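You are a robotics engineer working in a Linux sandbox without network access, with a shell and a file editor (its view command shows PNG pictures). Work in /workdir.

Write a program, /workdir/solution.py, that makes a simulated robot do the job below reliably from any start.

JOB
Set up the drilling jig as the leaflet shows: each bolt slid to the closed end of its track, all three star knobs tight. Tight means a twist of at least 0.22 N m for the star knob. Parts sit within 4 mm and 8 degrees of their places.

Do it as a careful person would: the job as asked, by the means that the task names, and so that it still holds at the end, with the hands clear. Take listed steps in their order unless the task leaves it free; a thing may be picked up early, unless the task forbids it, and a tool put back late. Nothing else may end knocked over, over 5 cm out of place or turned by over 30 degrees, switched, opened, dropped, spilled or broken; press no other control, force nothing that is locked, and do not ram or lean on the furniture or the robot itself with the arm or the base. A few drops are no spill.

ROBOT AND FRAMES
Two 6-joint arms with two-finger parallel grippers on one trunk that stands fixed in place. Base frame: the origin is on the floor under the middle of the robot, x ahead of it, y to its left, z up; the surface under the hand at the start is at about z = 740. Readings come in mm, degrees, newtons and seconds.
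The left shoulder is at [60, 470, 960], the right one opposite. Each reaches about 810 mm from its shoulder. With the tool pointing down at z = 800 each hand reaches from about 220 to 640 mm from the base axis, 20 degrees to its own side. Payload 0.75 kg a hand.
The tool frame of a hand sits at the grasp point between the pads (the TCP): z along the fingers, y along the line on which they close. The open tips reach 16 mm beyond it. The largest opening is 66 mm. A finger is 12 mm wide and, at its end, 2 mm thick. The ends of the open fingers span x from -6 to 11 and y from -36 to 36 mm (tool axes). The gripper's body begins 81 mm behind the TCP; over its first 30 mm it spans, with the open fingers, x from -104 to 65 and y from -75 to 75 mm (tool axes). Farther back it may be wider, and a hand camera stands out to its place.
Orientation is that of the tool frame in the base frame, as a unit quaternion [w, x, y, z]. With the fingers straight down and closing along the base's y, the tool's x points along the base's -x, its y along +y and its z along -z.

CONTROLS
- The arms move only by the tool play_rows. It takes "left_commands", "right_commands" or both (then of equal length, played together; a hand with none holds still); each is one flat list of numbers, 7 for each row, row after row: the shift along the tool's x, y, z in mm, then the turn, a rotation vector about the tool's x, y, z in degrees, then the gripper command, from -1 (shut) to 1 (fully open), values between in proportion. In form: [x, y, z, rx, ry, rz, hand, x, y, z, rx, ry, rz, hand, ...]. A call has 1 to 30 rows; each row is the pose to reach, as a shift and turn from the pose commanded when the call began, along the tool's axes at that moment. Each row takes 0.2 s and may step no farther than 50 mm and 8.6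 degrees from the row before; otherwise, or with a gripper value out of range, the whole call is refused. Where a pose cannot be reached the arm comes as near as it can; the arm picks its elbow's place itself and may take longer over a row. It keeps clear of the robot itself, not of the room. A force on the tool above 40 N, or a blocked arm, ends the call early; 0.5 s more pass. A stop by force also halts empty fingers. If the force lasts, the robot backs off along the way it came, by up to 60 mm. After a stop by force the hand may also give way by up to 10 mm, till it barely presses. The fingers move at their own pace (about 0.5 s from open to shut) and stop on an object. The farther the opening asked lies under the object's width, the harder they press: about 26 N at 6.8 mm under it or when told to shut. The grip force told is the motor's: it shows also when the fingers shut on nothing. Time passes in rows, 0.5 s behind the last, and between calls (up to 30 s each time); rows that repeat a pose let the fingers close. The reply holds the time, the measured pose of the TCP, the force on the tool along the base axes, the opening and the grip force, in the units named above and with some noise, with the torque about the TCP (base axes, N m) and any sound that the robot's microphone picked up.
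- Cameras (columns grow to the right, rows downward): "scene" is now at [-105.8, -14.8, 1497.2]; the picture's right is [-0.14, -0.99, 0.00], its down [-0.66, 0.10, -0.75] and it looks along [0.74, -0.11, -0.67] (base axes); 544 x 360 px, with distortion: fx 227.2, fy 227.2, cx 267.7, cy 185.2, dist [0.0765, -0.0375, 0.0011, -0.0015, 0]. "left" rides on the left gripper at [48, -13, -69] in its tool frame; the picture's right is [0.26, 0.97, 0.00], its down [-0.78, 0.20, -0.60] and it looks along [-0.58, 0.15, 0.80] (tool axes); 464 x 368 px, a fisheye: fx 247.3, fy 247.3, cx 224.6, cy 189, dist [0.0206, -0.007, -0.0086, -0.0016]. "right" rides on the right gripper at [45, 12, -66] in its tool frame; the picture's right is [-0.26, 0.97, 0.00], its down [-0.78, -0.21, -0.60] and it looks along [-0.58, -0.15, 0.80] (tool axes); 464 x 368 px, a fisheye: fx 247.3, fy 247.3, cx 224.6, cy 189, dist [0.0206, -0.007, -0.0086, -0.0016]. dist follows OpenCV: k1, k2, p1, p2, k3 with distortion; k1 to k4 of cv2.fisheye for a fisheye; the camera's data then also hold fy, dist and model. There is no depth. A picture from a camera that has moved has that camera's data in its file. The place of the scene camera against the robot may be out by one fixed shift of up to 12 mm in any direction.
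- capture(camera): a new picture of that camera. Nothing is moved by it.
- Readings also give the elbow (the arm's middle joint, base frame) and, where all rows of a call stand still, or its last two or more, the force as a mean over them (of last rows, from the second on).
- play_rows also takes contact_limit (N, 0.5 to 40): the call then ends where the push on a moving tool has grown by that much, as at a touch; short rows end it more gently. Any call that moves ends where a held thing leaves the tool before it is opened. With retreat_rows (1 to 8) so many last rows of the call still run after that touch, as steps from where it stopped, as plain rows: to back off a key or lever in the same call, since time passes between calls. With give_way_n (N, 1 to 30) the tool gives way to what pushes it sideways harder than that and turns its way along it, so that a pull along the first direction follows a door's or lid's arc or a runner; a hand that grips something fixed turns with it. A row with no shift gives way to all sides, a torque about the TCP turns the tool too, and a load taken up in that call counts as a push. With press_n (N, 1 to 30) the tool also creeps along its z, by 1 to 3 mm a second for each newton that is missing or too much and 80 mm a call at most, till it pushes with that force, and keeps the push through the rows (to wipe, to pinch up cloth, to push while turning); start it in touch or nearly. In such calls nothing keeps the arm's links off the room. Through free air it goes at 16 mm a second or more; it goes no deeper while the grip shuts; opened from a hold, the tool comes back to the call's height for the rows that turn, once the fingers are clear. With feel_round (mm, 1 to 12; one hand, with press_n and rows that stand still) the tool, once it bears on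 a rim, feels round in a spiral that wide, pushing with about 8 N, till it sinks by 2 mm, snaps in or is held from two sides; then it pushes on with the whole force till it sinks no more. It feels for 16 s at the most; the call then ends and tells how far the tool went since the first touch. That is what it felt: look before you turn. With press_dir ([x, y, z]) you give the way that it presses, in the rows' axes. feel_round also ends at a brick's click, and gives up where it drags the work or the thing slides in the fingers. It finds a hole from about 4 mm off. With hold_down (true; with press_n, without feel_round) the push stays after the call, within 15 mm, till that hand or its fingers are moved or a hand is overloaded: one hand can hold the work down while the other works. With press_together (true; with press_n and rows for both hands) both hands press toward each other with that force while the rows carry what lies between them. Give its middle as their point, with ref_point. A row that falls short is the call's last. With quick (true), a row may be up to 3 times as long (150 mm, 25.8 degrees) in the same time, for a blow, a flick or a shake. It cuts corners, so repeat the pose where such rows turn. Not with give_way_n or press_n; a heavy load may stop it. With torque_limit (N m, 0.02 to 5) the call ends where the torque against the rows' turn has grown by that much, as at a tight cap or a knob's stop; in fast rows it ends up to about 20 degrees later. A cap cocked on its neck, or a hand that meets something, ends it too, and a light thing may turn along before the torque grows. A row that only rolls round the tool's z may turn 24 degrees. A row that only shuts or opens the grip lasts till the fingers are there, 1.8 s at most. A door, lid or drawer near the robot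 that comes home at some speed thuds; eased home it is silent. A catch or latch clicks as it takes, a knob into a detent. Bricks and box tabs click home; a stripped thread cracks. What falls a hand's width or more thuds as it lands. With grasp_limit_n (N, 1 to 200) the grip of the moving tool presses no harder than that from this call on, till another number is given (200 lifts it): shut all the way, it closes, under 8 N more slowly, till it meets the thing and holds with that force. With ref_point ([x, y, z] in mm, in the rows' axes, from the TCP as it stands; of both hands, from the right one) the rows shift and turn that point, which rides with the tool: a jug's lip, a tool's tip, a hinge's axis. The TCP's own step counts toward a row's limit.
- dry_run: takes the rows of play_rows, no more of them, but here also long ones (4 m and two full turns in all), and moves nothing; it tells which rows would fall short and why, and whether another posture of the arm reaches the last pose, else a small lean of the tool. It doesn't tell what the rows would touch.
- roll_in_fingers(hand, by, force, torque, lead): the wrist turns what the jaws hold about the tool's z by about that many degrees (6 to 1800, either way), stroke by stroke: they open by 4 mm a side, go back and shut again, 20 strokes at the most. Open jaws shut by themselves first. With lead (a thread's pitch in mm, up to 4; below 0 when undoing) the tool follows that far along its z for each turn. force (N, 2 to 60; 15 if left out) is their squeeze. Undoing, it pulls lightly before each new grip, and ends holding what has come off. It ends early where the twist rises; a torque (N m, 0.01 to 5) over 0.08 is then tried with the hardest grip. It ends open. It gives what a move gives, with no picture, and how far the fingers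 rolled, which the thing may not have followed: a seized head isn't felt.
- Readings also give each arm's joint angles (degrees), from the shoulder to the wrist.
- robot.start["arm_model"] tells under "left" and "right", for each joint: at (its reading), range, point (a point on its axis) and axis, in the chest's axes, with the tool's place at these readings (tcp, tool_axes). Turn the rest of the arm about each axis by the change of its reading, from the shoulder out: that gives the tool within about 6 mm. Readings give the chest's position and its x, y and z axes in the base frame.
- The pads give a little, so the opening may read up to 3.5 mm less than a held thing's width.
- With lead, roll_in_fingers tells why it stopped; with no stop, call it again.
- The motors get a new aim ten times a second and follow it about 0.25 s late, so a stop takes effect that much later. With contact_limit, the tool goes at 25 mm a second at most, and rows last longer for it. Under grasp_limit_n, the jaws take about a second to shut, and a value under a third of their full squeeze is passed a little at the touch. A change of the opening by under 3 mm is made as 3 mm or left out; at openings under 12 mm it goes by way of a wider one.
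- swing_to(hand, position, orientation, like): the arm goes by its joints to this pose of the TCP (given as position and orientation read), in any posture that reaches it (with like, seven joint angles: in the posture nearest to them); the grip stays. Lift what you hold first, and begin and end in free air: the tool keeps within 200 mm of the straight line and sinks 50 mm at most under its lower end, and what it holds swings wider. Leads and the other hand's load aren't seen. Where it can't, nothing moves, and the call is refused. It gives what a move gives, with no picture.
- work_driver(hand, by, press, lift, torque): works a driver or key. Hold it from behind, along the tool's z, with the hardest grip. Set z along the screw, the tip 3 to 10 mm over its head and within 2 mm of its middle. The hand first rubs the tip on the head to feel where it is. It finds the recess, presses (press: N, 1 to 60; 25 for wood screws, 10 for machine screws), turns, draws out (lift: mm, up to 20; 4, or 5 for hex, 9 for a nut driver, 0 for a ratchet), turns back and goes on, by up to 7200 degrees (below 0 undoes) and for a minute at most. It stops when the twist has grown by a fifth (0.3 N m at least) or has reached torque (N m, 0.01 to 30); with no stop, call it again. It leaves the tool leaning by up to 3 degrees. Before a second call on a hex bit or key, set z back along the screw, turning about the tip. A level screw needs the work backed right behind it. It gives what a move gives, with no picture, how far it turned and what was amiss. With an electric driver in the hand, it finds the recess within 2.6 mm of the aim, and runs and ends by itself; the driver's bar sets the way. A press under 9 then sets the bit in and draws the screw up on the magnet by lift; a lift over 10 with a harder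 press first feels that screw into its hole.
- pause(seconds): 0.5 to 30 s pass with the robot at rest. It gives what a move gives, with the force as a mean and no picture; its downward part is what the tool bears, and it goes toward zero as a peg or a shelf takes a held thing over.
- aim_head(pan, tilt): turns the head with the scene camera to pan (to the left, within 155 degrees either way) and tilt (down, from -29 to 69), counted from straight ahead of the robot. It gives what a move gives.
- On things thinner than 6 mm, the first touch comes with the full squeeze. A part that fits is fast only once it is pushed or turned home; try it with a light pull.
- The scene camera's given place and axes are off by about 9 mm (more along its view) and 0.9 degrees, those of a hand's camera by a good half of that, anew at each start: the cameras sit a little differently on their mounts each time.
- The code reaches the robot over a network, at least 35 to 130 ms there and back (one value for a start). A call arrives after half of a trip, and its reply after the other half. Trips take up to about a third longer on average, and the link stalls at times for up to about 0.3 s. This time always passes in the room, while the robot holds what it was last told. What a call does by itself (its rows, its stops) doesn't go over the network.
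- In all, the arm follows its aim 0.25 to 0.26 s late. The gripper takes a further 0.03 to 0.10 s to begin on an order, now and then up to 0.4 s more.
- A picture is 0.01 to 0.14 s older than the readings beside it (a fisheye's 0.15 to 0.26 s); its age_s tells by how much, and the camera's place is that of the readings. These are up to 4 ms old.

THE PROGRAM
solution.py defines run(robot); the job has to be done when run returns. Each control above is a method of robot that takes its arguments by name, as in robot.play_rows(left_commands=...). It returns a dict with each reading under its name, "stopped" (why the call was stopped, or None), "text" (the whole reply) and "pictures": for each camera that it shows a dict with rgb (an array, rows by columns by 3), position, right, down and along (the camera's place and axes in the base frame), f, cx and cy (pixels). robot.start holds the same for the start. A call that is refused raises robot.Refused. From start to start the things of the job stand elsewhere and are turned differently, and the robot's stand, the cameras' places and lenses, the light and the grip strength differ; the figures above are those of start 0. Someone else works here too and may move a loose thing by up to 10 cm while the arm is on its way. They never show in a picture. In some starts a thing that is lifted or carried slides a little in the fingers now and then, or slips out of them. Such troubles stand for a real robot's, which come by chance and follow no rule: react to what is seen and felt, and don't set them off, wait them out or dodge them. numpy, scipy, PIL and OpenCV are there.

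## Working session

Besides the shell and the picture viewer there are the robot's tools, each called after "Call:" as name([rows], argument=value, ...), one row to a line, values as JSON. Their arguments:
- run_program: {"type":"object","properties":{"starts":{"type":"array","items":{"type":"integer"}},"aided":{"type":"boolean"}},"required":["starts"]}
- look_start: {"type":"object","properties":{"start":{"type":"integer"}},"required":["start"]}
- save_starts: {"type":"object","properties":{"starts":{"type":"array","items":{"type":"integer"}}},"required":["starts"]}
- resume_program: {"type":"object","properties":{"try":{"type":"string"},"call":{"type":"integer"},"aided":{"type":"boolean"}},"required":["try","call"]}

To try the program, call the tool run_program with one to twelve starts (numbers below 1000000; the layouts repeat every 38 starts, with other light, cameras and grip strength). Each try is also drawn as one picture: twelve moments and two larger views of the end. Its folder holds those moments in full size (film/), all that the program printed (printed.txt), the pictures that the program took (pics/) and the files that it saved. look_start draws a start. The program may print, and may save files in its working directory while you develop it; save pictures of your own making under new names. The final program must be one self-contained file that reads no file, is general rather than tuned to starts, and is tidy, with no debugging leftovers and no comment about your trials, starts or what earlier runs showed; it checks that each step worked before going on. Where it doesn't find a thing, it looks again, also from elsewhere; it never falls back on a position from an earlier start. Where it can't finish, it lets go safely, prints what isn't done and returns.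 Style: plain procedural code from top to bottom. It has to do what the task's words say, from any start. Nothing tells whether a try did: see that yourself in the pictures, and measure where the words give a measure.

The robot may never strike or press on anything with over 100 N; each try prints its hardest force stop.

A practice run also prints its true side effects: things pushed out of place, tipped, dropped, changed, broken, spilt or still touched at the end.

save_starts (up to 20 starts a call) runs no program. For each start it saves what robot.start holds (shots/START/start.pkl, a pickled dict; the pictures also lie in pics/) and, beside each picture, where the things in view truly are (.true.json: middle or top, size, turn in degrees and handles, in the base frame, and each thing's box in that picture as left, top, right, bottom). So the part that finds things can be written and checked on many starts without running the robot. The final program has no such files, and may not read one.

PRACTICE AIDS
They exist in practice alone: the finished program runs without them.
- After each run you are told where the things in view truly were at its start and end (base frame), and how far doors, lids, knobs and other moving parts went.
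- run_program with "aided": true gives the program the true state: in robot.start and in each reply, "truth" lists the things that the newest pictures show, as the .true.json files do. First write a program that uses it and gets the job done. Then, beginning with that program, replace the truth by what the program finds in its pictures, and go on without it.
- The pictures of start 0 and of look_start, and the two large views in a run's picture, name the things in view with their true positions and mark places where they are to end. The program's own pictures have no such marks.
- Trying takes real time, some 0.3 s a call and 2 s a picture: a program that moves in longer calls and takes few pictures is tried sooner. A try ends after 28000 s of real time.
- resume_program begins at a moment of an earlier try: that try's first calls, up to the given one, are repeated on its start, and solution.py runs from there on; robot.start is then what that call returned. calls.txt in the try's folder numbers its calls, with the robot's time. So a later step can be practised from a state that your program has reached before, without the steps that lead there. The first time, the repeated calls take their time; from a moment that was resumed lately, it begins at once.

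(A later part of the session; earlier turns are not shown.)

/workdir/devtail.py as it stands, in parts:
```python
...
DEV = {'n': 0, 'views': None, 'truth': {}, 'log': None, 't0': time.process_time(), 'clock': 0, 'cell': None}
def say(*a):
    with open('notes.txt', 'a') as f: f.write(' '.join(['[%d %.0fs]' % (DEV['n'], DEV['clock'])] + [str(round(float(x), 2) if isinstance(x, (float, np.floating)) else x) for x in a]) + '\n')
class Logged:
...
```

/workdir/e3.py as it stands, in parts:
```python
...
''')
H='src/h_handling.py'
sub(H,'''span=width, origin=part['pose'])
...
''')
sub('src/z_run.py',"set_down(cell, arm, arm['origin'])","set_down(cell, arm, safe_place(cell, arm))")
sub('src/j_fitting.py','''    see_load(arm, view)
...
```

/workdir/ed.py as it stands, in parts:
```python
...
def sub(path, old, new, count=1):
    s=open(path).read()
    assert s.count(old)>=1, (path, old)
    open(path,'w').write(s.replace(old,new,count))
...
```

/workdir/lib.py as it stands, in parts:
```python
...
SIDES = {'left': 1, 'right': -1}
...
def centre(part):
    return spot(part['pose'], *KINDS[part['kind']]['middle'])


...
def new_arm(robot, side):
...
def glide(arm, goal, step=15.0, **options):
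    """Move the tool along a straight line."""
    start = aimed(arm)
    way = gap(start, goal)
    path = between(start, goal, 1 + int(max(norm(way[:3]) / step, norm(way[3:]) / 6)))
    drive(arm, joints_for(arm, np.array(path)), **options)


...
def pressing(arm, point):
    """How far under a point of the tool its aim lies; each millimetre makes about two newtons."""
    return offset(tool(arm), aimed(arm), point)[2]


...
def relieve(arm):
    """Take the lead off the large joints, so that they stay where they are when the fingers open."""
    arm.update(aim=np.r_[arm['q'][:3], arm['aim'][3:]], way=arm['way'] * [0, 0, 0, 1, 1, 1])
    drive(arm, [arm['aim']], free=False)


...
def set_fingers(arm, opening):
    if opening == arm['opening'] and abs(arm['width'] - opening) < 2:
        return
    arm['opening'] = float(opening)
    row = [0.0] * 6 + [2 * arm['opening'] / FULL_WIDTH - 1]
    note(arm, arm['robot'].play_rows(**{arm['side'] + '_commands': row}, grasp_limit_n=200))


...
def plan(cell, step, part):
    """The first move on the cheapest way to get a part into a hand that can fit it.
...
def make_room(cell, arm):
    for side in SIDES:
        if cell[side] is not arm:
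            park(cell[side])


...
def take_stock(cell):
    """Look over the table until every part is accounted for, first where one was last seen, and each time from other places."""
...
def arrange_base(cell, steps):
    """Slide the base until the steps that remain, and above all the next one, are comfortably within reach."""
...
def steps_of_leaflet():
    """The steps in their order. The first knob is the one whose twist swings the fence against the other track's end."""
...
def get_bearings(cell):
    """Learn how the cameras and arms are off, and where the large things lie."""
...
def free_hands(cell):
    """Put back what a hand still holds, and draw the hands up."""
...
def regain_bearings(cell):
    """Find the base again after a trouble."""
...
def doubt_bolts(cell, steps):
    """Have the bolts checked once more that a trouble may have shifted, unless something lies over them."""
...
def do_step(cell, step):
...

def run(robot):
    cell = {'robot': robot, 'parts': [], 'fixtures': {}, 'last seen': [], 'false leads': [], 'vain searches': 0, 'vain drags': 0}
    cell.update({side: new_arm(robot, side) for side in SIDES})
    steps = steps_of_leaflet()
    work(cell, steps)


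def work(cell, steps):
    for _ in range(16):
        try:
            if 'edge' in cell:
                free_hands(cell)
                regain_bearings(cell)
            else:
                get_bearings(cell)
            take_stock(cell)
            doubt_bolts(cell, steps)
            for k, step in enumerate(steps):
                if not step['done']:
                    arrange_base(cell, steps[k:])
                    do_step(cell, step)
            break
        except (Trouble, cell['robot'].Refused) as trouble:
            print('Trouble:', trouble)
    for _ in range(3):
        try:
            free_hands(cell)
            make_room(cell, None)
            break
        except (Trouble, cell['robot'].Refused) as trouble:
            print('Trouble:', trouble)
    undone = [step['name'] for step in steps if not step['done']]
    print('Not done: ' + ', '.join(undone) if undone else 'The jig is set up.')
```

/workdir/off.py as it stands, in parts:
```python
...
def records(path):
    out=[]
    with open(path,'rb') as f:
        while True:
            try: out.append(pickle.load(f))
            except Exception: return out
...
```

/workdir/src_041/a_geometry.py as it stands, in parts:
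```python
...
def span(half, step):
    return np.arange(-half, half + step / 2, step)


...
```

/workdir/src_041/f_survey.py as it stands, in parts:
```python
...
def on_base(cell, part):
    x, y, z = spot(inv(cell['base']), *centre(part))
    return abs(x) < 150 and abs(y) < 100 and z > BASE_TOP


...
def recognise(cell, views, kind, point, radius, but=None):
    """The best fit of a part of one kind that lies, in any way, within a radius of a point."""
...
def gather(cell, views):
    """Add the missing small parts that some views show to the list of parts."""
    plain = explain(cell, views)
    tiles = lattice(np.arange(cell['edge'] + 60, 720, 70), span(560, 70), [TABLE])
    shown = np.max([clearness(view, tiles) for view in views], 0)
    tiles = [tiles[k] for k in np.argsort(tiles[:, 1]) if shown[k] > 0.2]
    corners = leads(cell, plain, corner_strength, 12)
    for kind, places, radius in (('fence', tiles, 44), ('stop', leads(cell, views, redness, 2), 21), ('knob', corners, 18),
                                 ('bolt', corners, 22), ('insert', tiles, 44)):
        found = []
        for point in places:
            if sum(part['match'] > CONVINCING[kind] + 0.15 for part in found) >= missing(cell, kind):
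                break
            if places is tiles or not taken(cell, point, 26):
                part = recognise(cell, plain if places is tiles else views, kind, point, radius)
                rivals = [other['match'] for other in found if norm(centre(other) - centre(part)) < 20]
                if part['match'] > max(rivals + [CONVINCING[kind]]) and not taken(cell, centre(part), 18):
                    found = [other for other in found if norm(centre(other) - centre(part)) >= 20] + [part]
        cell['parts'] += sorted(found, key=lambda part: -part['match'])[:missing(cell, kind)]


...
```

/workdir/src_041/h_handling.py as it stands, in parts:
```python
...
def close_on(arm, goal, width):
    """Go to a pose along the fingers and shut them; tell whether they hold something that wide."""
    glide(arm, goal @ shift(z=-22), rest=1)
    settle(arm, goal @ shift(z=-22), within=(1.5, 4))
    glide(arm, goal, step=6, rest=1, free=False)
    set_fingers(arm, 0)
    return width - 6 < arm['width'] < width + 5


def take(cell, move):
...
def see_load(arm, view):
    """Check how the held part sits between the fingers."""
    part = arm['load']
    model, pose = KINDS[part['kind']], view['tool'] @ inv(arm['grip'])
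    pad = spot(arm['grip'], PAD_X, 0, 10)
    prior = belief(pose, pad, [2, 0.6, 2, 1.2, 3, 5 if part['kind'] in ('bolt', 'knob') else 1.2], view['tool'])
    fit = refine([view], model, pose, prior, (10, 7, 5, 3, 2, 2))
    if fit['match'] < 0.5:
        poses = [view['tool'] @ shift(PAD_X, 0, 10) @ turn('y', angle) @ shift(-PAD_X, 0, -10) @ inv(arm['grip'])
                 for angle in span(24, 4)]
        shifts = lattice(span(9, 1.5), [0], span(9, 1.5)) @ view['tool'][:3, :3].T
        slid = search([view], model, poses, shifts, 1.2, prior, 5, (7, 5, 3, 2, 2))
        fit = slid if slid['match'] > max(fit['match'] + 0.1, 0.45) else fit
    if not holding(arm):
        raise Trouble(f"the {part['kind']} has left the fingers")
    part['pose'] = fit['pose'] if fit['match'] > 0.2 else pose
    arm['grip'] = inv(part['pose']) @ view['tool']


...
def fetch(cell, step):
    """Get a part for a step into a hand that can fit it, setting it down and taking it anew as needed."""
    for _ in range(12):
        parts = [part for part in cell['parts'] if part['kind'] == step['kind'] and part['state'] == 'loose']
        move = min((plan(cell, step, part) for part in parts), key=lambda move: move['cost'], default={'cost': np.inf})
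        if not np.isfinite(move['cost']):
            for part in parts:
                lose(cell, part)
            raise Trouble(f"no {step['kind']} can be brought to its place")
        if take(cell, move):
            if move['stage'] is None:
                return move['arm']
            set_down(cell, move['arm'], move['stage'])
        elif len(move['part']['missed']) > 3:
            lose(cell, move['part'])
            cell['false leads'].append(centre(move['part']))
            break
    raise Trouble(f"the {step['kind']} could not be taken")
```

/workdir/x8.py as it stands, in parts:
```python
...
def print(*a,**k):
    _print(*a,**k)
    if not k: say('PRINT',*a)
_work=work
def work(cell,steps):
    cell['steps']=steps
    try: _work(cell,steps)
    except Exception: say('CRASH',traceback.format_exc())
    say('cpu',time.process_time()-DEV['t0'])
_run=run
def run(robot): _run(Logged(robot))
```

```bash
cd /workdir; python - <<'E'
from ed import *
sub('src/h_handling.py',"""                 for angle in span(24, 4)]""","""                 for angle in span(0 if part['kind'] == 'bolt' else 24, 4)]""")
sub('src/h_handling.py',"""        fit = slid if slid['match'] > max(fit['match'] + 0.1, 0.45) else fit
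""","""        if slid['match'] > max(fit['match'] + 0.1, 0.45) and slid['found'] > 1.3 * fit['found']:
            fit = slid
""")
sub('src/h_handling.py',"""    glide(arm, goal, step=6, rest=1, free=False)
    set_fingers(arm, 0)
    return width""","""    glide(arm, goal, step=6, rest=1, free=False)
    if pressing(arm, (0, 0, 16)) > 3.5:
        relieve(arm)
    set_fingers(arm, 0)
    return width""")
sub('src/h_handling.py',"""f"a {part['kind']} is not where it was\"""","""f"the {part['kind']} is not where it was\"""")
sub('src/h_handling.py',"""setting it down and taking it anew as needed.\"\"\"""","""setting it down and taking it anew as needed.

    One that lies on the base is in the way, and is taken first.
    \"\"\"""")
sub('src/h_handling.py',"""        move = min((plan(cell, step, part) for part in parts), key=lambda move: move['cost'], default={'cost': np.inf})
""","""        move = min((plan(cell, step, part) for part in parts), default={'cost': np.inf},
                   key=lambda move: move['cost'] - 20 * on_base(cell, move['part']))
""")
sub('src/f_survey.py',"""                rivals = [other""","""                if kind == 'bolt' and on_base(cell, part):
                    part['match'] = min(part['match'], 1.7 * recognise(cell, plain, kind, centre(part), 4)['match'])
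                rivals = [other""")
E
cat build.py; cat src/a_geometry.py src/e_calibration.py; cat > t60.py <<'E'
from off import *
import os
# pressing at the moment the jaws shut on a part, from the logs: force reading before closing
for d in sorted(glob.glob('runs/041*')):
    R=records(d+'/log.pkl'); out=[]
    took=[int(l[1:].split()[0]) for l in open(d+'/notes.txt') if ' took True' in l]
    by={r[0]:r for r in R}
    for n in took:
        r=by[n-2]; side='left' if 'left_commands' in r[2] else 'right'
        out.append('%.0f>%.0f'%(r[3][side+'_ft_force'][2],by[n-1][3][side+'_ft_force'][2]))
    print(d[5:],*out)
E
python t60.py
```

```text
import sys,glob
s=''.join(open(f).read() for f in sorted(glob.glob('/workdir/src/[a-z]_*.py')))
open('/workdir/lib.py','w').write(s)
if len(sys.argv)>1:
    if sys.argv[1]!='final': s+=''.join(open(f).read()+'\n' for f in ['/workdir/devtail.py']+sys.argv[1:])
    open('/workdir/solution.py','w').write(s); compile(s,'solution.py','exec')
"""Set up the drilling jig: insert, two bolts, fence, two knobs, third bolt, stop, third knob.

Lengths are in mm and angles in degrees. A pose is a 4 x 4 matrix in the room's frame.
"""
import cv2
import numpy as np
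from numpy.linalg import inv, norm
from scipy.optimize import least_squares
from scipy.spatial import ConvexHull
from scipy.spatial.transform import Rotation

TABLE = 740.0
SIDES = {'left': 1, 'right': -1}
UP = np.array([0.0, 0.0, 1.0])
DOWN = np.diag([-1.0, 1.0, -1.0, 1.0])


class Trouble(Exception):
    """A step did not go as planned."""


# ---------------------------------------------------------------- poses

def shift(x=0.0, y=0.0, z=0.0):
    pose = np.eye(4)
    pose[:3, 3] = x, y, z
    return pose


def turn(axis, degrees):
    i, j = {'x': (1, 2), 'y': (2, 0), 'z': (0, 1)}[axis]
    pose = np.eye(4)
    pose[i, i] = pose[j, j] = np.cos(np.radians(degrees))
    pose[j, i] = np.sin(np.radians(degrees))
    pose[i, j] = -pose[j, i]
    return pose


def nudge(step):
    """The pose given by a shift and a rotation vector."""
    pose = shift(*step[:3])
    pose[:3, :3] = cv2.Rodrigues(np.radians(np.asarray(step[3:], float)))[0]
    return pose


def gap(start, end):
    """Shift and rotation vector from one pose to another, along the first one's axes."""
    step = inv(start) @ end
    return np.r_[step[:3, 3], Rotation.from_matrix(step[:3, :3]).as_rotvec(degrees=True)]


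def between(start, end, count):
    """Evenly spaced poses along the straight way, without the first."""
    step = gap(start, end)
    return [start @ nudge(step * k / count) for k in range(1, count + 1)]


def apply(pose, points):
    return np.asarray(points, float) @ np.swapaxes(pose[..., :3, :3], -1, -2) + pose[..., None, :3, 3]


def spot(pose, x=0.0, y=0.0, z=0.0):
    return pose[..., :3, :] @ np.array([x, y, z, 1.0])


def unit(vectors):
    return vectors / (norm(vectors, axis=-1, keepdims=True) + 1e-9)


def heading(pose):
    return np.degrees(np.arctan2(pose[..., 1, 0], pose[..., 0, 0]))


def tilt(pose):
    return np.degrees(np.arccos(np.clip(pose[..., 2, 2], -1, 1)))


def wrap(angle, period=360.0):
    return (angle + period / 2) % period - period / 2


def flat(x, y, yaw, z=TABLE):
    return shift(x, y, z) @ turn('z', yaw)


def lattice(*axes):
    return np.stack(np.meshgrid(*axes, indexing='ij'), -1).reshape(-1, len(axes)).astype(float)


def span(half, step):
    return np.arange(-half, half + step / 2, step)


# ---------------------------------------------------------------- arm kinematics

ELBOW_OFFSET, UPPER_ARM, FOREARM, HAND, TRUNK_FRONT = 59.5, 300.0, 300.0, 199.75, 225.0
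JOINT_LOW = np.array([-120, -60, 33, -150, 14, -168])
JOINT_HIGH = np.array([120, 68, 150, 150, 116, 168])


def shoulder(side):
    return np.array([60.0, 470.0 * SIDES[side], 960.0])


def forward(side, q):
    """The tool's pose at six joint angles."""
    return (shift(*shoulder(side)) @ turn('z', q[0]) @ turn('y', q[1]) @ shift(ELBOW_OFFSET, 0, UPPER_ARM)
            @ turn('y', q[2]) @ shift(z=FOREARM) @ turn('z', q[3]) @ turn('y', q[4]) @ turn('z', q[5])
            @ shift(z=HAND))


def inverse(side, poses):
    """The joint angles for one tool pose or a stack of them; out of reach the elbow comes out straight."""
    x, y, z = np.moveaxis(spot(poses, z=-HAND) - shoulder(side), -1, 0)
    upper, out = np.hypot(ELBOW_OFFSET, UPPER_ARM), np.hypot(x, y)
    far, slope, swing = np.hypot(out, z), np.arctan2(out, z), np.arctan2(y, x)
    lift = slope - np.arccos(np.clip((upper ** 2 + far ** 2 - FOREARM ** 2) / (2 * upper * far), -1, 1))
    lift -= np.arctan2(ELBOW_OFFSET, UPPER_ARM)
    pitch = slope + np.arccos(np.clip((FOREARM ** 2 + far ** 2 - upper ** 2) / (2 * FOREARM * far), -1, 1))
    cs, ss, cp, sp = np.cos(swing), np.sin(swing), np.cos(pitch), np.sin(pitch)
    axes = np.array([[cs * cp, ss * cp, -sp], [-ss, cs, 0 * cs], [cs * sp, ss * sp, cp]])
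    wrist = np.einsum('ik...,...kj->ij...', axes, poses[..., :3, :3])
    return np.degrees(np.stack([swing, lift, pitch - lift, np.arctan2(wrist[1, 2], wrist[0, 2]),
                                np.arccos(np.clip(wrist[2, 2], -1, 1)), np.arctan2(wrist[2, 1], -wrist[2, 0])], -1))


def true_pose(side, errors, q):
    """The tool's pose once six joint offsets and a shift of the shoulder are allowed for."""
    return shift(*errors[6:]) @ forward(side, q + errors[:6])


def joints_for(arm, poses):
    return inverse(arm['side'], shift(*-arm['errors'][6:]) @ poses) - arm['errors'][:6]


def strain(arm, poses):
    """How awkward tool poses are for an arm: 0 is easy, infinite is out of reach.

    A stretched elbow and a hand near the trunk are worst.
    """
    q = joints_for(arm, poses)
    from_trunk = np.minimum(spot(poses, z=-60)[..., :1], spot(poses, z=-HAND)[..., :1]) - TRUNK_FRONT
    margin = np.concatenate([np.minimum(q - JOINT_LOW, JOINT_HIGH - q), from_trunk], -1)
    cost = np.maximum(1 - margin / [10, 6, 20, 70, 20, 40, 55], 0) ** 2 @ [1, 1, 6, 1, 1, 1, 8]
    return np.where((margin > 0).all(-1), cost, np.inf)


# ---------------------------------------------------------------- calibration

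ATTITUDES = np.array([turn('z', toward) @ turn('y', -lean) @ turn('z', roll - toward) @ DOWN
                      for lean in (0, 15, 30, 45) for toward in range(0, 360 if lean else 1, 30)
                      for roll in range(0, 360, 15)])


def find_mount(arm):
    """Find where the hand's camera sits from the outline of the fingers in its picture."""
    s = SIDES[arm['side']]
    usual = shift(48, -12.5 * s, -68.5)
    u, _, v = np.linalg.svd([[0.256 * s, -0.7765, -0.5765], [0.967, 0.2065 * s, 0.152 * s], [0, -0.596, 0.803]])
    usual[:3, :3] = u @ v
    arm['mount'] = None
    view = dict(snap(arm), eye=np.eye(4))
    model = finger_shape(arm['width'], inv(usual))
    fit = max((refine([view], model, shift(*guess), [3, 3, 7, 0.3, 0.3, 0.3], (20, 15, 10, 6, 4, 3, 3), np.eye(4))
               for guess in lattice(span(4, 4), span(4, 4), span(15, 6))), key=lambda fit: fit['match'])
    arm['mount'] = usual @ inv(fit['pose'])
    return fit['match'] > 0.72


def viewpoints(arm, point, distance, floor):
    """Tool poses above a floor that show the point between the finger tips, with their strain."""
    camera = spot(arm['mount'])
    seen = camera + distance * unit(np.array([12, 0, 16]) - camera)
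    poses = ATTITUDES.copy()
    poses[:, :3, 3] = point - spot(ATTITUDES, *seen)
    cost = strain(arm, poses)
    lowest = apply(poses, gripper_points(FULL_WIDTH))[..., 2].min(1)
    good = np.isfinite(cost) & (lowest > floor)
    return poses[good], cost[good]


def look_over(cell):
    picture = cell['robot'].capture(camera='scene')['pictures']['scene']
    return develop(picture, given_place(picture))


def in_scene(view, model, middle, yaws):
    """Roughly where a large thing lies, in the scene camera's view."""
    poses = [flat(*middle[:2], yaw, middle[2]) for yaw in yaws]
    return search([view], model, poses, lattice(span(176, 8), span(256, 8), [0]), 6, [20, 20, 3, 0.5, 0.5, 8], 6,
                  (4, 3, 2, 1.5))


def solve_errors(cell):
    """Joint offsets and shoulder shifts of both arms that best explain all sightings of the base."""
    sides = list(SIDES)

    def residuals(x):
        errors, place = x[:18].reshape(2, 9), x[18:]
        misses = [weight @ gap(true_pose(side, errors[sides.index(side)], q) @ seen, flat(*place))
                  for side, q, seen, weight in cell['sightings']]
        return np.r_[np.ravel(misses), (errors / np.repeat([2.5, 8], [6, 3])).ravel(), (place - cell['rough base']) / [25, 25, 3]]

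    start = np.r_[np.ravel([cell[side]['errors'] for side in sides]), cell['rough base']]
    x = least_squares(residuals, start, loss='soft_l1', f_scale=2, max_nfev=30).x
    for side, errors in zip(sides, x[:18].reshape(2, 9)):
        cell[side]['errors'] = errors
    cell['base'] = flat(*x[-3:])


def sight_base(cell, arm, rough):
    """Look at the base and let the sighting correct the arm's model."""
    view = snap(arm)
    if rough:
        poses = [cell['base'] @ turn('z', flip + yaw) for flip in (0, 180) for yaw in span(9, 3)]
        fit = search([view], BASE, poses, lattice(span(84, 6), span(84, 6), span(30, 15)), 5,
                     [20, 20, 20, 5, 5, 5], 10, (20, 14, 10, 6, 4, 3, 2, 2))
    else:
        poses = [cell['base'] @ turn('z', yaw) for yaw in span(4, 2)]
        fit = search([view], BASE, poses, lattice(span(21, 3), span(21, 3), span(12, 6)), 3,
                     [10, 10, 10, 3, 3, 3], 5, (14, 10, 6, 4, 3, 2, 2))
    if fit['match'] < 0.55:
        return False
    if gap(cell['base'], fit['pose'])[5] ** 2 > 90 ** 2:
        cell['rough base'][2] += 180
    doubt = inv(fit['information'] + 1e-3 * np.eye(6)) + np.diag(np.repeat([0.6, 0.2], 3) ** 2)
    cell['sightings'].append((arm['side'], view['q'], inv(view['tool']) @ fit['pose'], np.linalg.cholesky(inv(doubt)).T))
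    solve_errors(cell)
    return True


def calibrate(cell, arm, count):
    """Sight the base from postures that differ as much as they can."""
    used = [q for side, q, *_ in cell['sightings'] if side == arm['side']]
    tried = list(used)
    for _ in range(count + 3):
        options = [viewpoints(arm, spot(cell['base'], z=BASE_TOP), distance, TABLE + 80) for distance in (175, 240)]
        poses, cost = (np.concatenate(column) for column in zip(*options))
        cost += 0.03 * np.maximum(apply(poses, gripper_points(FULL_WIDTH))[..., 0].max(1) - cell['base'][0, 3] - 60, 0)
        q = joints_for(arm, poses)
        if used:
            cost -= np.min([norm((q - old) / [20, 25, 30, 50, 30, 150], axis=1) for old in tried], 0)
        else:
            cost += np.abs(q[:, [3, 5]]).sum(1) / 60 + sum(norm(q - old, axis=1) < 25 for old in tried)
        travel(arm, poses[cost.argmin()], TABLE + 130, rest=2)
        tried.append(arm['q'])
        if sight_base(cell, arm, len(used) < 2):
            used.append(arm['q'])
            count -= 1
            if not count:
                return
    raise Trouble('the base was not recognised')


041_start74 3>4 3>4 3>3 2>4 3>4 4>4 2>3 3>4 2>2 4>3 2>2 2>3
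041_start76 2>3 2>3 2>3 3>1 3>5 3>6 4>2 2>2 2>2 -4>0 4>4 2>4
041_start77 3>4 2>4 4>5 3>6 2>4 4>4 -6>-0 3>5 3>5
041_start78 2>4 3>3 3>1 2>2 2>3 2>4 3>2 2>3 2>1 2>1 3>2 1>4 3>2 3>2
041_start79 2>3 3>5 3>3 3>6 2>2 2>5 3>5 3>6 17>18 3>3 4>6 3>4 3>4
041_start80 3>4 4>2 2>3 2>2 2>2 2>2 2>2 3>3 2>2 3>7 2>3 2>2 3>3 3>2 4>3 2>2 2>4
041_start81 4>2 3>7 3>3 3>3 2>3 3>3 3>3 3>4 2>3 2>3 4>3 2>4 2>2
041_start83 3>3 3>3 3>4 2>3 3>2 4>3 3>5 3>4 2>2 3>4 2>2 4>4 3>3 3>6
041_start88 3>4 3>4 3>4 2>2 3>5 2>4 3>4 3>4 6>6 6>5 3>5 4>3 2>4 2>4 4>5 4>4
041_start89 4>2 3>4 4>4 3>3 2>5 3>3 3>1 2>4 3>2 4>3 2>3 2>3 3>3
041_start90 3>3 2>3 2>2 2>1 3>3 4>4 3>2 3>4 3>3 5>6 5>4 2>4 4>6 4>3
041_start93 4>3 2>2 2>2 3>5 4>5 2>3 2>2 3>3 3>2 4>2 2>5 2>4
```

```bash
cd /workdir; python - <<'E'
from ed import *
s=open('src/z_run.py').read()
i=s.index('def run(robot):')
s=s[:i]+'''def work(cell, steps):
    """Do the steps that remain, beginning with a look at how things stand."""
    if 'edge' in cell:
        free_hands(cell)
        regain_bearings(cell)
    else:
        get_bearings(cell)
    take_stock(cell)
    doubt_bolts(cell, steps)
    for k, step in enumerate(steps):
        if not step['done']:
            arrange_base(cell, steps[k:])
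            do_step(cell, step)


def run(robot):
    cell = {'robot': robot, 'parts': [], 'fixtures': {}, 'last seen': [], 'false leads': [], 'vain searches': 0, 'vain drags': 0}
    cell.update({side: new_arm(robot, side) for side in SIDES})
    steps, setbacks = steps_of_leaflet(), (Trouble, robot.Refused, ValueError)
    for _ in range(20):
        try:
            work(cell, steps)
            break
        except setbacks as trouble:
            print('Trouble:', trouble)
    for _ in range(3):
        try:
            free_hands(cell)
            make_room(cell, None)
            break
        except setbacks as trouble:
            print('Trouble:', trouble)
    undone = [step['name'] for step in steps if not step['done']]
    print('Not done: ' + ', '.join(undone) if undone else 'The jig is set up.')
'''
open('src/z_run.py','w').write(s)
s=open('x8.py').read()
i=s.index('_work=work')
s=s[:i]+'''_work=work
def work(cell,steps):
    cell['steps']=steps
    try: _work(cell,steps)
    except Trouble: raise
    except Exception: say('CRASH',traceback.format_exc()); raise
    say('cpu',time.process_time()-DEV['t0'])
_run=run
def run(robot): _run(Logged(robot))
'''
open('x8.py','w').write(s)
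open('build.py','w').write('''import sys,glob,re
s=''.join(open(f).read() for f in sorted(glob.glob('/workdir/src/[a-z]_*.py')))
open('/workdir/lib.py','w').write(s)
def tidy(s):
    return ''.join(l for l in s.splitlines(True) if not re.match(r"\\s*(say\\(|overlay\\(|log = \\[\\]|log\\.append|if .*: say\\()",l))
open('/workdir/final.py','w').write(tidy(s))
if len(sys.argv)>1:
    if sys.argv[1]!='final': s+=''.join(open(f).read()+'\\n' for f in ['/workdir/devtail.py']+sys.argv[1:])
    else: s=tidy(s)
    open('/workdir/solution.py','w').write(s); compile(s,'solution.py','exec')
''')
E
python build.py x8.py; grep -n "say(\|overlay(\|log" final.py; python -c "import ast;ast.parse(open('final.py').read())"; cat src/b_models.py src/b_parts.py; cat x9.py; cp -r src src_042
```

```text
472:    view['tone'] = np.log(image + 25) @ CHANNELS.T
# ---------------------------------------------------------------- shapes
# A shape is a set of points on edges. Each has the edge's direction, the side on which the colour
# named by its tint lies, and the normals of the two faces that meet there (zero for a plain line).
# Convex bodies tell what is hidden and where there is no room.

BRIGHT, DARK, ANY = (1, 0, 0), (-1, 0, 0), (0, 0, 0)
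WOOD, YELLOW, SLATE, PAPER, RED = (0.5, 1.2, 0), (0.15, 1.5, 0), (-0.4, -1, 0), (0.5, -1, 0), (0, 0, 1.2)


def line(start, end, inward, tint, count, faces=((0, 0, 0), (0, 0, 0))):
    start, end = np.array(start, float), np.array(end, float)
    return [np.r_[start + (end - start) * (k + 0.5) / count, (end - start) / count, inward, tint, np.ravel(faces)]
            for k in range(count)]


def circle(radius, count=24, x=0.0, y=0.0):
    angles = np.arange(count) * 2 * np.pi / count
    return np.c_[x + radius * np.cos(angles), y + radius * np.sin(angles)]


def rectangle(x0, x1, y0, y1):
    return np.array([[x0, y0], [x1, y0], [x1, y1], [x0, y1]], float)


def outward(outline):
    sides = np.roll(outline, -1, 0) - outline
    return unit(np.c_[sides[:, 1], -sides[:, 0], np.zeros(len(outline))])


def ring(outline, z, tint):
    """A painted outline, counter-clockwise, with the tint inside."""
    return [row for a, b, normal in zip(outline, np.roll(outline, -1, 0), outward(outline))
            for row in line([*a, z], [*b, z], -normal, tint, int(np.ceil(norm(b - a) / 3)))]


def prism(outline, z0, z1, tint, spacing, rims=(-1, 1)):
    """The edges of a counter-clockwise outline drawn out along z; rims names the ends that show."""
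    rows, normals = [], outward(outline)
    for k, (a, b) in enumerate(zip(outline, np.roll(outline, -1, 0))):
        for end in rims:
            z, faces = z1 if end > 0 else z0, np.array([normals[k], end * UP])
            rows += line([*a, z], [*b, z], -faces.sum(0), tint, int(np.ceil(norm(b - a) / spacing)), faces)
        faces = normals[[k - 1, k]]
        rows += line([*a, z0], [*a, z1], -faces.sum(0), tint, int(np.ceil((z1 - z0) / spacing)), faces)
    return rows


def stack(outline, *heights):
    return np.concatenate([np.c_[outline, np.full(len(outline), z)] for z in heights])


def box(x0, x1, y0, y1, z0, z1):
    return stack(rectangle(x0, x1, y0, y1), z0, z1)


def convex(points, tint, spacing):
    """The edges of the convex body around some points."""
    hull, rows = ConvexHull(points), []
    for k, (corners, neighbours) in enumerate(zip(hull.simplices, hull.neighbors)):
        for opposite, other in enumerate(neighbours):
            faces = hull.equations[[k, other], :3]
            if other > k and faces[0] @ faces[1] < 0.9999:
                a, b = points[np.delete(corners, opposite)]
                rows += line(a, b, -faces.sum(0), tint, int(np.ceil(norm(b - a) / spacing)), faces)
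    return rows


def shape(rows, bodies=(), creases=0.0, frame=np.eye(4)):
    rows = np.array(rows).reshape(-1, 6, 3)
    turned, bodies = rows @ frame[:3, :3].T, [apply(frame, body) for body in bodies]
    return {'at': turned[:, 0] + frame[:3, 3], 'along': turned[:, 1], 'inward': unit(turned[:, 2]),
            'tint': rows[:, 3], 'faces': turned[:, 4:], 'creases': creases, 'bodies': bodies,
            'solids': [np.unique(ConvexHull(body).equations.round(5) + 0.0, axis=0) for body in bodies]}


def joined(first, second):
    return {key: np.r_[value, second[key]] if isinstance(value, np.ndarray) else value + second[key] for key, value in first.items()}


BASE_TOP, TRACK_X, TRACK_END, TRACK_DEPTH = 26.0, 100.0, 78.0, 8.0
POCKET, POCKET_HALF, POCKET_DEPTH = (19.7, -42.3), 25.4, 10.3
FENCE_TOP, FLANGE_TOP, FENCE_TRACK, FENCE_END, FENCE_HOLE = 32.0, 18.0, -25.2, -50.0, 20.6
BOLT_LENGTH, KNOB_HEIGHT, STOP_PLATE, INSERT_THICK, BOARD_TOP = 40.0, 37.0, 18.0, 10.3, 9.0
BOLT_Y, THIRD_BOLT_X = TRACK_END - 10.5, FENCE_END + 10.5
SEATS = {'fence': shift(0, BOLT_Y - FENCE_HOLE, BASE_TOP)}
SEATS['stop'] = SEATS['fence'] @ shift(THIRD_BOLT_X, FENCE_TRACK, FENCE_TOP)


def base_shape():
    """The plywood base: x along its length, y toward the closed ends of the tracks."""
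    (px, py), half, notch, gate, top = POCKET, POCKET_HALF, 44.8, 13.9, BASE_TOP
    rows = line([-150, 100, top], [150, 100, top], [0, -1, 0], BRIGHT, 75)
    for a, b in ((-150, -112), (-88, 88), (112, 150)):
        rows += line([a, -100, top], [b, -100, top], [0, 1, 0], BRIGHT, (b - a) // 4)
    for s in (-1, 1):
        rows += line([s * 150, -100, top], [s * 150, 100, top], [-s, 0, 0], BRIGHT, 50)
        rows += line([s * TRACK_X - 4.3, TRACK_END, top], [s * TRACK_X + 4.3, TRACK_END, top], [0, 1, 0], BRIGHT, 4)
        rows += line([px - half, py + s * half, top], [px + half, py + s * half, top], [0, s, 0], BRIGHT, 16)
        rows += line([px + s * notch, py - gate, top], [px + s * notch, py + gate, top], [s, 0, 0], BRIGHT, 10)
        for k in (-1, 1):
            x = k * TRACK_X
            rows += line([x + s * 9.5, -98, top], [x + s * 9.5, TRACK_END, top], [s, 0, 0], YELLOW, 45)
            rows += line([x + s * 4.3, -90, top], [x + s * 4.3, TRACK_END, top], [s, 0, 0], ANY, 30)
            corner = [px + s * half, py + k * gate, top]
            rows += line(corner, [px + s * half, py + k * half, top], [s, 0, 0], BRIGHT, 4)
            rows += line(corner, [px + s * notch, py + k * gate, top], [0, k, 0], BRIGHT, 6)
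    return shape(rows, [box(-150, 150, -100, 100, 0, top)])


def fence_shape(frame=np.eye(4)):
    """The fence: x toward the open end of its track, y toward the flange."""
    front, wall, back, top, low = -40.5, -10.0, 40.5, FENCE_TOP, FLANGE_TOP
    rows = line([-150, front, top], [150, front, top], [0, 1, 0], BRIGHT, 75)
    rows += line([-150, wall, top], [150, wall, top], [0, -1, 0], BRIGHT, 75)
    rows += line([-150, wall, low], [150, wall, low], [0, 1, 0], BRIGHT, 75)
    rows += line([-150, back, low], [150, back, low], [0, -1, 0], BRIGHT, 75)
    rows += line([-150, front, top], [-150, wall, top], [1, 0, 0], BRIGHT, 10)
    rows += line([FENCE_END, FENCE_TRACK - 4.3, top], [FENCE_END, FENCE_TRACK + 4.3, top], [-1, 0, 0], BRIGHT, 4)
    for s in (-1, 1):
        rows += line([s * 150, wall, low], [s * 150, back, low], [-s, 0, 0], BRIGHT, 15)
        rows += line([150, FENCE_TRACK + s * 9.5, top], [150, FENCE_TRACK + s * 15.2, top], [-1, 0, 0], BRIGHT, 3)
        rows += line([FENCE_END, FENCE_TRACK + s * 9.5, top], [148, FENCE_TRACK + s * 9.5, top], [0, s, 0], WOOD, 50)
        rows += line([FENCE_END, FENCE_TRACK + s * 4.3, top], [140, FENCE_TRACK + s * 4.3, top], [0, s, 0], ANY, 30)
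        rows += ring(circle(4.7, 16, s * TRACK_X, FENCE_HOLE), low, DARK)
    return shape(rows, [box(-150, 150, wall - 1, back, 0, low), box(-150, 150, front, wall, 0, top)], frame=frame)


def bolt_shape():
    """A bolt that stands on its head, which is longest along y."""
    head = np.r_[box(-6, 6, -7, 7, 0, 4.6), box(-3.5, 3.5, -11, 11, 0.6, 3.6)]
    shank = np.r_[stack(circle(4, 16), 3.6, BOLT_LENGTH - 1.2), stack(circle(2.8, 16), BOLT_LENGTH)]
    return shape(convex(head, ANY, 1.5) + convex(shank, ANY, 1.5), [head, shank], 0.3)


def knob_shape():
    """A star knob on its hub, with a lobe along x."""
    star = circle(1, 60) * (17.15 + 2.7 * np.cos(np.arange(60) * np.pi / 5))[:, None]
    hub, neck = circle(9.8, 20), 22.2
    rows = prism(star, neck, KNOB_HEIGHT, DARK, 2.5) + prism(hub, 0, neck, DARK, 2.5, (-1,))
    rows += ring(circle(7.3), KNOB_HEIGHT, BRIGHT)
    lobes = [star[np.r_[k - 3:k + 4, k - 33:k - 26]] for k in (0, 10, 20)]
    bodies = [stack(outline, neck, KNOB_HEIGHT) for outline in lobes + [star[5::10]]]
    return shape(rows, [stack(hub, 0, neck + 1)] + bodies, 0.15)


def stop_shape():
    """The stop, from the middle of its hole's lower end; its leg hangs down on the -y side."""
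    profile = np.array([[16, 0], [16, STOP_PLATE], [-29.3, STOP_PLATE], [-29.3, -30], [-15.4, -30], [-15.4, 0]])
    frame = turn('z', 90) @ turn('x', 90)
    rows = prism(profile, -18, 18, RED, 2.5)
    for z in (0, STOP_PLATE):
        rows += [np.r_[np.reshape(row[:9], (3, 3)).dot(frame[:3, :3]).ravel(), row[9:]] for row in ring(circle(4.6, 16), z, DARK)]
    return shape(rows, [box(-29.3, 16, 0, STOP_PLATE, -18, 18), box(-29.3, -15.4, -30, STOP_PLATE, -18, 18)], 0.3, frame)


def insert_shape():
    body = box(-25, 25, -25, 25, 0, INSERT_THICK)
    return shape(convex(body, ANY, 2.5), [body], 0.6)


def board_shape(half_x, half_y, *blocks):
    body = box(-half_x, half_x, -half_y, half_y, 0, BOARD_TOP)
    return shape(convex(body, SLATE, 5), [body, *blocks])


def leaflet_shape():
    sheet = np.array([[-210, -96, 2], [210, -96, 2], [210, 38, 265], [-210, 38, 265]])
    rows = [row for a, b in zip(sheet, np.roll(sheet, -1, 0)) for row in line(a, b, sheet.mean(0) - (a + b) / 2, PAPER, 60)]
    return dict(shape(rows), bodies=[box(-220, 220, z / 2 - 125, 100, 0, z) for z in range(30, 300, 40)])


def finger_shape(width, frame):
    """The outline of the two fingers near their tips, in the given frame."""
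    rows = []
    for s in (-1, 1):
        y = s * width / 2
        rows += line([-1, y + s * 0.13, 14.7], [-24.6, y + s * 6.65, -50.7], [1, 0, 0], DARK, 30)
        rows += line([0.5, y, 16], [8.5, y, 16], [0, 0, -1], DARK, 8)
        rows += line([9.7, y + s * 1.57, 15], [15.8, y + s * 15.2, -15.7], [-1, 0, -1], DARK, 20)
    return shape(rows, frame=frame)


# ---------------------------------------------------------------- the gripper and the parts

FULL_WIDTH, PAD_X = 66.0, 3.5
BASE = base_shape()
FIXTURES = {'knob board': board_shape(70, 110), 'fence board': board_shape(100, 155, box(26, 78, 52, 86, 0, 43)),
            'leaflet': leaflet_shape()}


def gripper_outline():
    """Points on the outside of the shut gripper: x, y, z, the way it opens, and how coarse the points are there."""
    sections = ((16, -1.5, 9, 2.5), (11, -3, 10, 4.5), (6, -5, 11, 7), (0, -7, 12.5, 10), (-8, -9, 14, 13),
                (-18, -12, 16, 18), (-30, -17, 20, 30), (-42, -22, 24, 40))
    fingers = [(x, s * y, z, s, z < 0) for z, back, front, thick in sections for x in (back, (back + front) / 2, front)
               for y in (0, thick) for s in (-1, 1) if y or x != (back + front) / 2]
    body = np.r_[lattice([35, 58], [-28, 0, 28], [-56]), lattice([-100, -60, -20, 20, 60], span(70, 35), [-76])]
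    return np.r_[np.array(fingers, float), np.c_[body, np.zeros(len(body)), np.full(len(body), 2)]]


GRIPPER = gripper_outline()


def gripper_points(width):
    return GRIPPER[:, :3] + np.multiply.outer(width, np.outer(GRIPPER[:, 3], [0, 0.5, 0]))


def pinches(point, azimuths, pitches, depth, width, cost=0.0):
    """Grips on a point of a part, which lies between the fingers at that depth along the tool's z.

    A grip with a cost serves only to move or turn the part, not to fit it.
    """
    return [(shift(*point) @ turn('z', azimuth) @ turn('y', pitch) @ DOWN @ shift(-PAD_X, 0, -depth), width, cost)
            for azimuth in azimuths for pitch in pitches]


def grounded(corners, way):
    """The pose of a part that is turned in some way and touches the ground, with its middle over the origin."""
    return shift(*-spot(way, *(corners.min(0) + corners.max(0)) / 2)[:2], -apply(way, corners)[:, 2].min()) @ way


def kind_of(model, symmetry, rests, grips):
    """All about one kind of part.

    A rest is a way to lie, the turn after which that looks the same again, and the cost of laying the part so.
    """
    corners = np.concatenate(model['bodies'])
    middle = (corners.min(0) + corners.max(0)) / 2
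    rests = [(grounded(corners, way), period, cost) for way, period, cost in rests]
    poses, widths, costs = map(np.array, zip(*grips))
    return dict(model, corners=corners, middle=middle, rests=rests, grips=poses, widths=widths, costs=costs,
                twins=np.array([turn('z', angle) for angle in range(0, 360, symmetry)]))


def both_ways(*angles):
    return [sign * angle for angle in angles for sign in (-1, 1)]


UPRIGHT = np.eye(4)
KINDS = {
    'insert': kind_of(insert_shape(), 90, [(UPRIGHT, 90, 0)],
                      pinches((0, 0, 7), [0], span(30, 10), 12, 50)
                      + pinches((0, 0, 7), [0], both_ways(38, 46), 13, 50, 0.3)),
    'bolt': kind_of(bolt_shape(), 180, [(UPRIGHT, 180, 0), (turn('y', 93.5), 360, 1), (turn('x', 101), 360, 3)],
                    pinches((0, 0, 24), span(10, 10), range(-30, 21, 10), 7, 8)
                    + pinches((0, 0, 26), range(0, 180, 20), span(36, 18), 7, 8, 0.3)
                    + pinches((0, 0, 24), (0, 90), both_ways(42, 48, 55, 62, 75, 90, 110, 128), 13, 8, 0.3)),
    'fence': kind_of(fence_shape(), 360, [(UPRIGHT, 360, 0)],
                     pinches((0, FENCE_TRACK, 27), (0, 180), span(30, 10), 9, 30.5)),
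    'knob': kind_of(knob_shape(), 60, [(UPRIGHT, 60, 0), (turn('x', 180), 60, 0.5), (turn('x', 90), 360, 0.5),
                                       (turn('x', 70), 360, 1), (turn('y', 68), 360, 9)],
                    [(shift(z=35) @ DOWN, 33, 0)]
                    + pinches((0, 0, 29), [0], both_ways(15, 25, 35, 42, 49, 70, 90), 9, 33, 0.2)
                    + pinches((0, 0, 29), [30], both_ways(25, 35, 45), 9, 39.7, 1)
                    + pinches((0, 0, 11), (0, 30), both_ways(90, 115, 125, 133, 140, 160, 180), 10, 19.6, 0.3)),
    'stop': kind_of(stop_shape(), 360, [(turn('x', -44), 360, 0), (turn('x', 90), 360, 0.5), (turn('y', 90), 360, 0.5),
                                        (turn('y', -90), 360, 0.5), (turn('x', 180), 360, 1)],
                    pinches((0, -17, 9), (90, 270), range(-180, 180, 9), 9, 36)
                    + pinches((0, -6.6, 9), (0, 180), range(-180, 180, 10), 10, 45.3)
                    + pinches((0, -22.3, -14), (90, 270), range(-180, 180, 15), 10, 36, 1.5)
                    + pinches((0, 5, 9), (90, 270), range(-180, 180, 15), 10, 36, 1.5))}

PUSH_OPENING = 36.0
PUSHES = np.array([shift(0, -4, TRACK_DEPTH + 5 + abs(pitch) / 12) @ turn('z', yaw) @ turn('x', lean) @ turn('y', pitch)
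                   @ turn('z', 90 - 90 * s) @ DOWN @ shift(-PAD_X, s * PUSH_OPENING / 2, -16)
                   for yaw in span(20, 10) for lean in (2, 10, 20) for pitch in span(36, 12) for s in (-1, 1)])


def centre(part):
    return spot(part['pose'], *KINDS[part['kind']]['middle'])


def resting(kind, step):
    """Every way in which a part can lie at the origin, turned in steps, and the cost of each."""
    ways = [(turn('z', yaw) @ way, cost) for way, period, cost in KINDS[kind]['rests'] for yaw in range(0, period, step)]
    return tuple(map(np.array, zip(*ways)))


def run(robot):
    t=robot.start['clock']; L=Logged(robot)
    if abs(t-669)<5:
        cell=restore(L,'037_start17/ck_384.pkl'); DEV['clock']=t
        check_seat(cell,cell['steps'][3]); rel_truth(cell); say('END')
    elif abs(t-739)<5:
        cell=restore(L,'037_start17/ck_420.pkl'); s=cell['steps']; s[4],s[5]=s[5],s[4]; s[4]['clamps']=s[3]
        inspect(cell,s[3]); start_knob(cell,fetch(cell,s[4]),s[4]); rel_truth(cell); tighten(cell,s[4]); rel_truth(cell); say('END')
    else:
        cell=restore(L,'037_start26/ck_692.pkl'); s=cell['steps']
        try: start_knob(cell,[cell[k] for k in SIDES if cell[k]['load']][0],s[8])
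        except Trouble as e: say('TROUBLE',e)
        work(cell,s)
```

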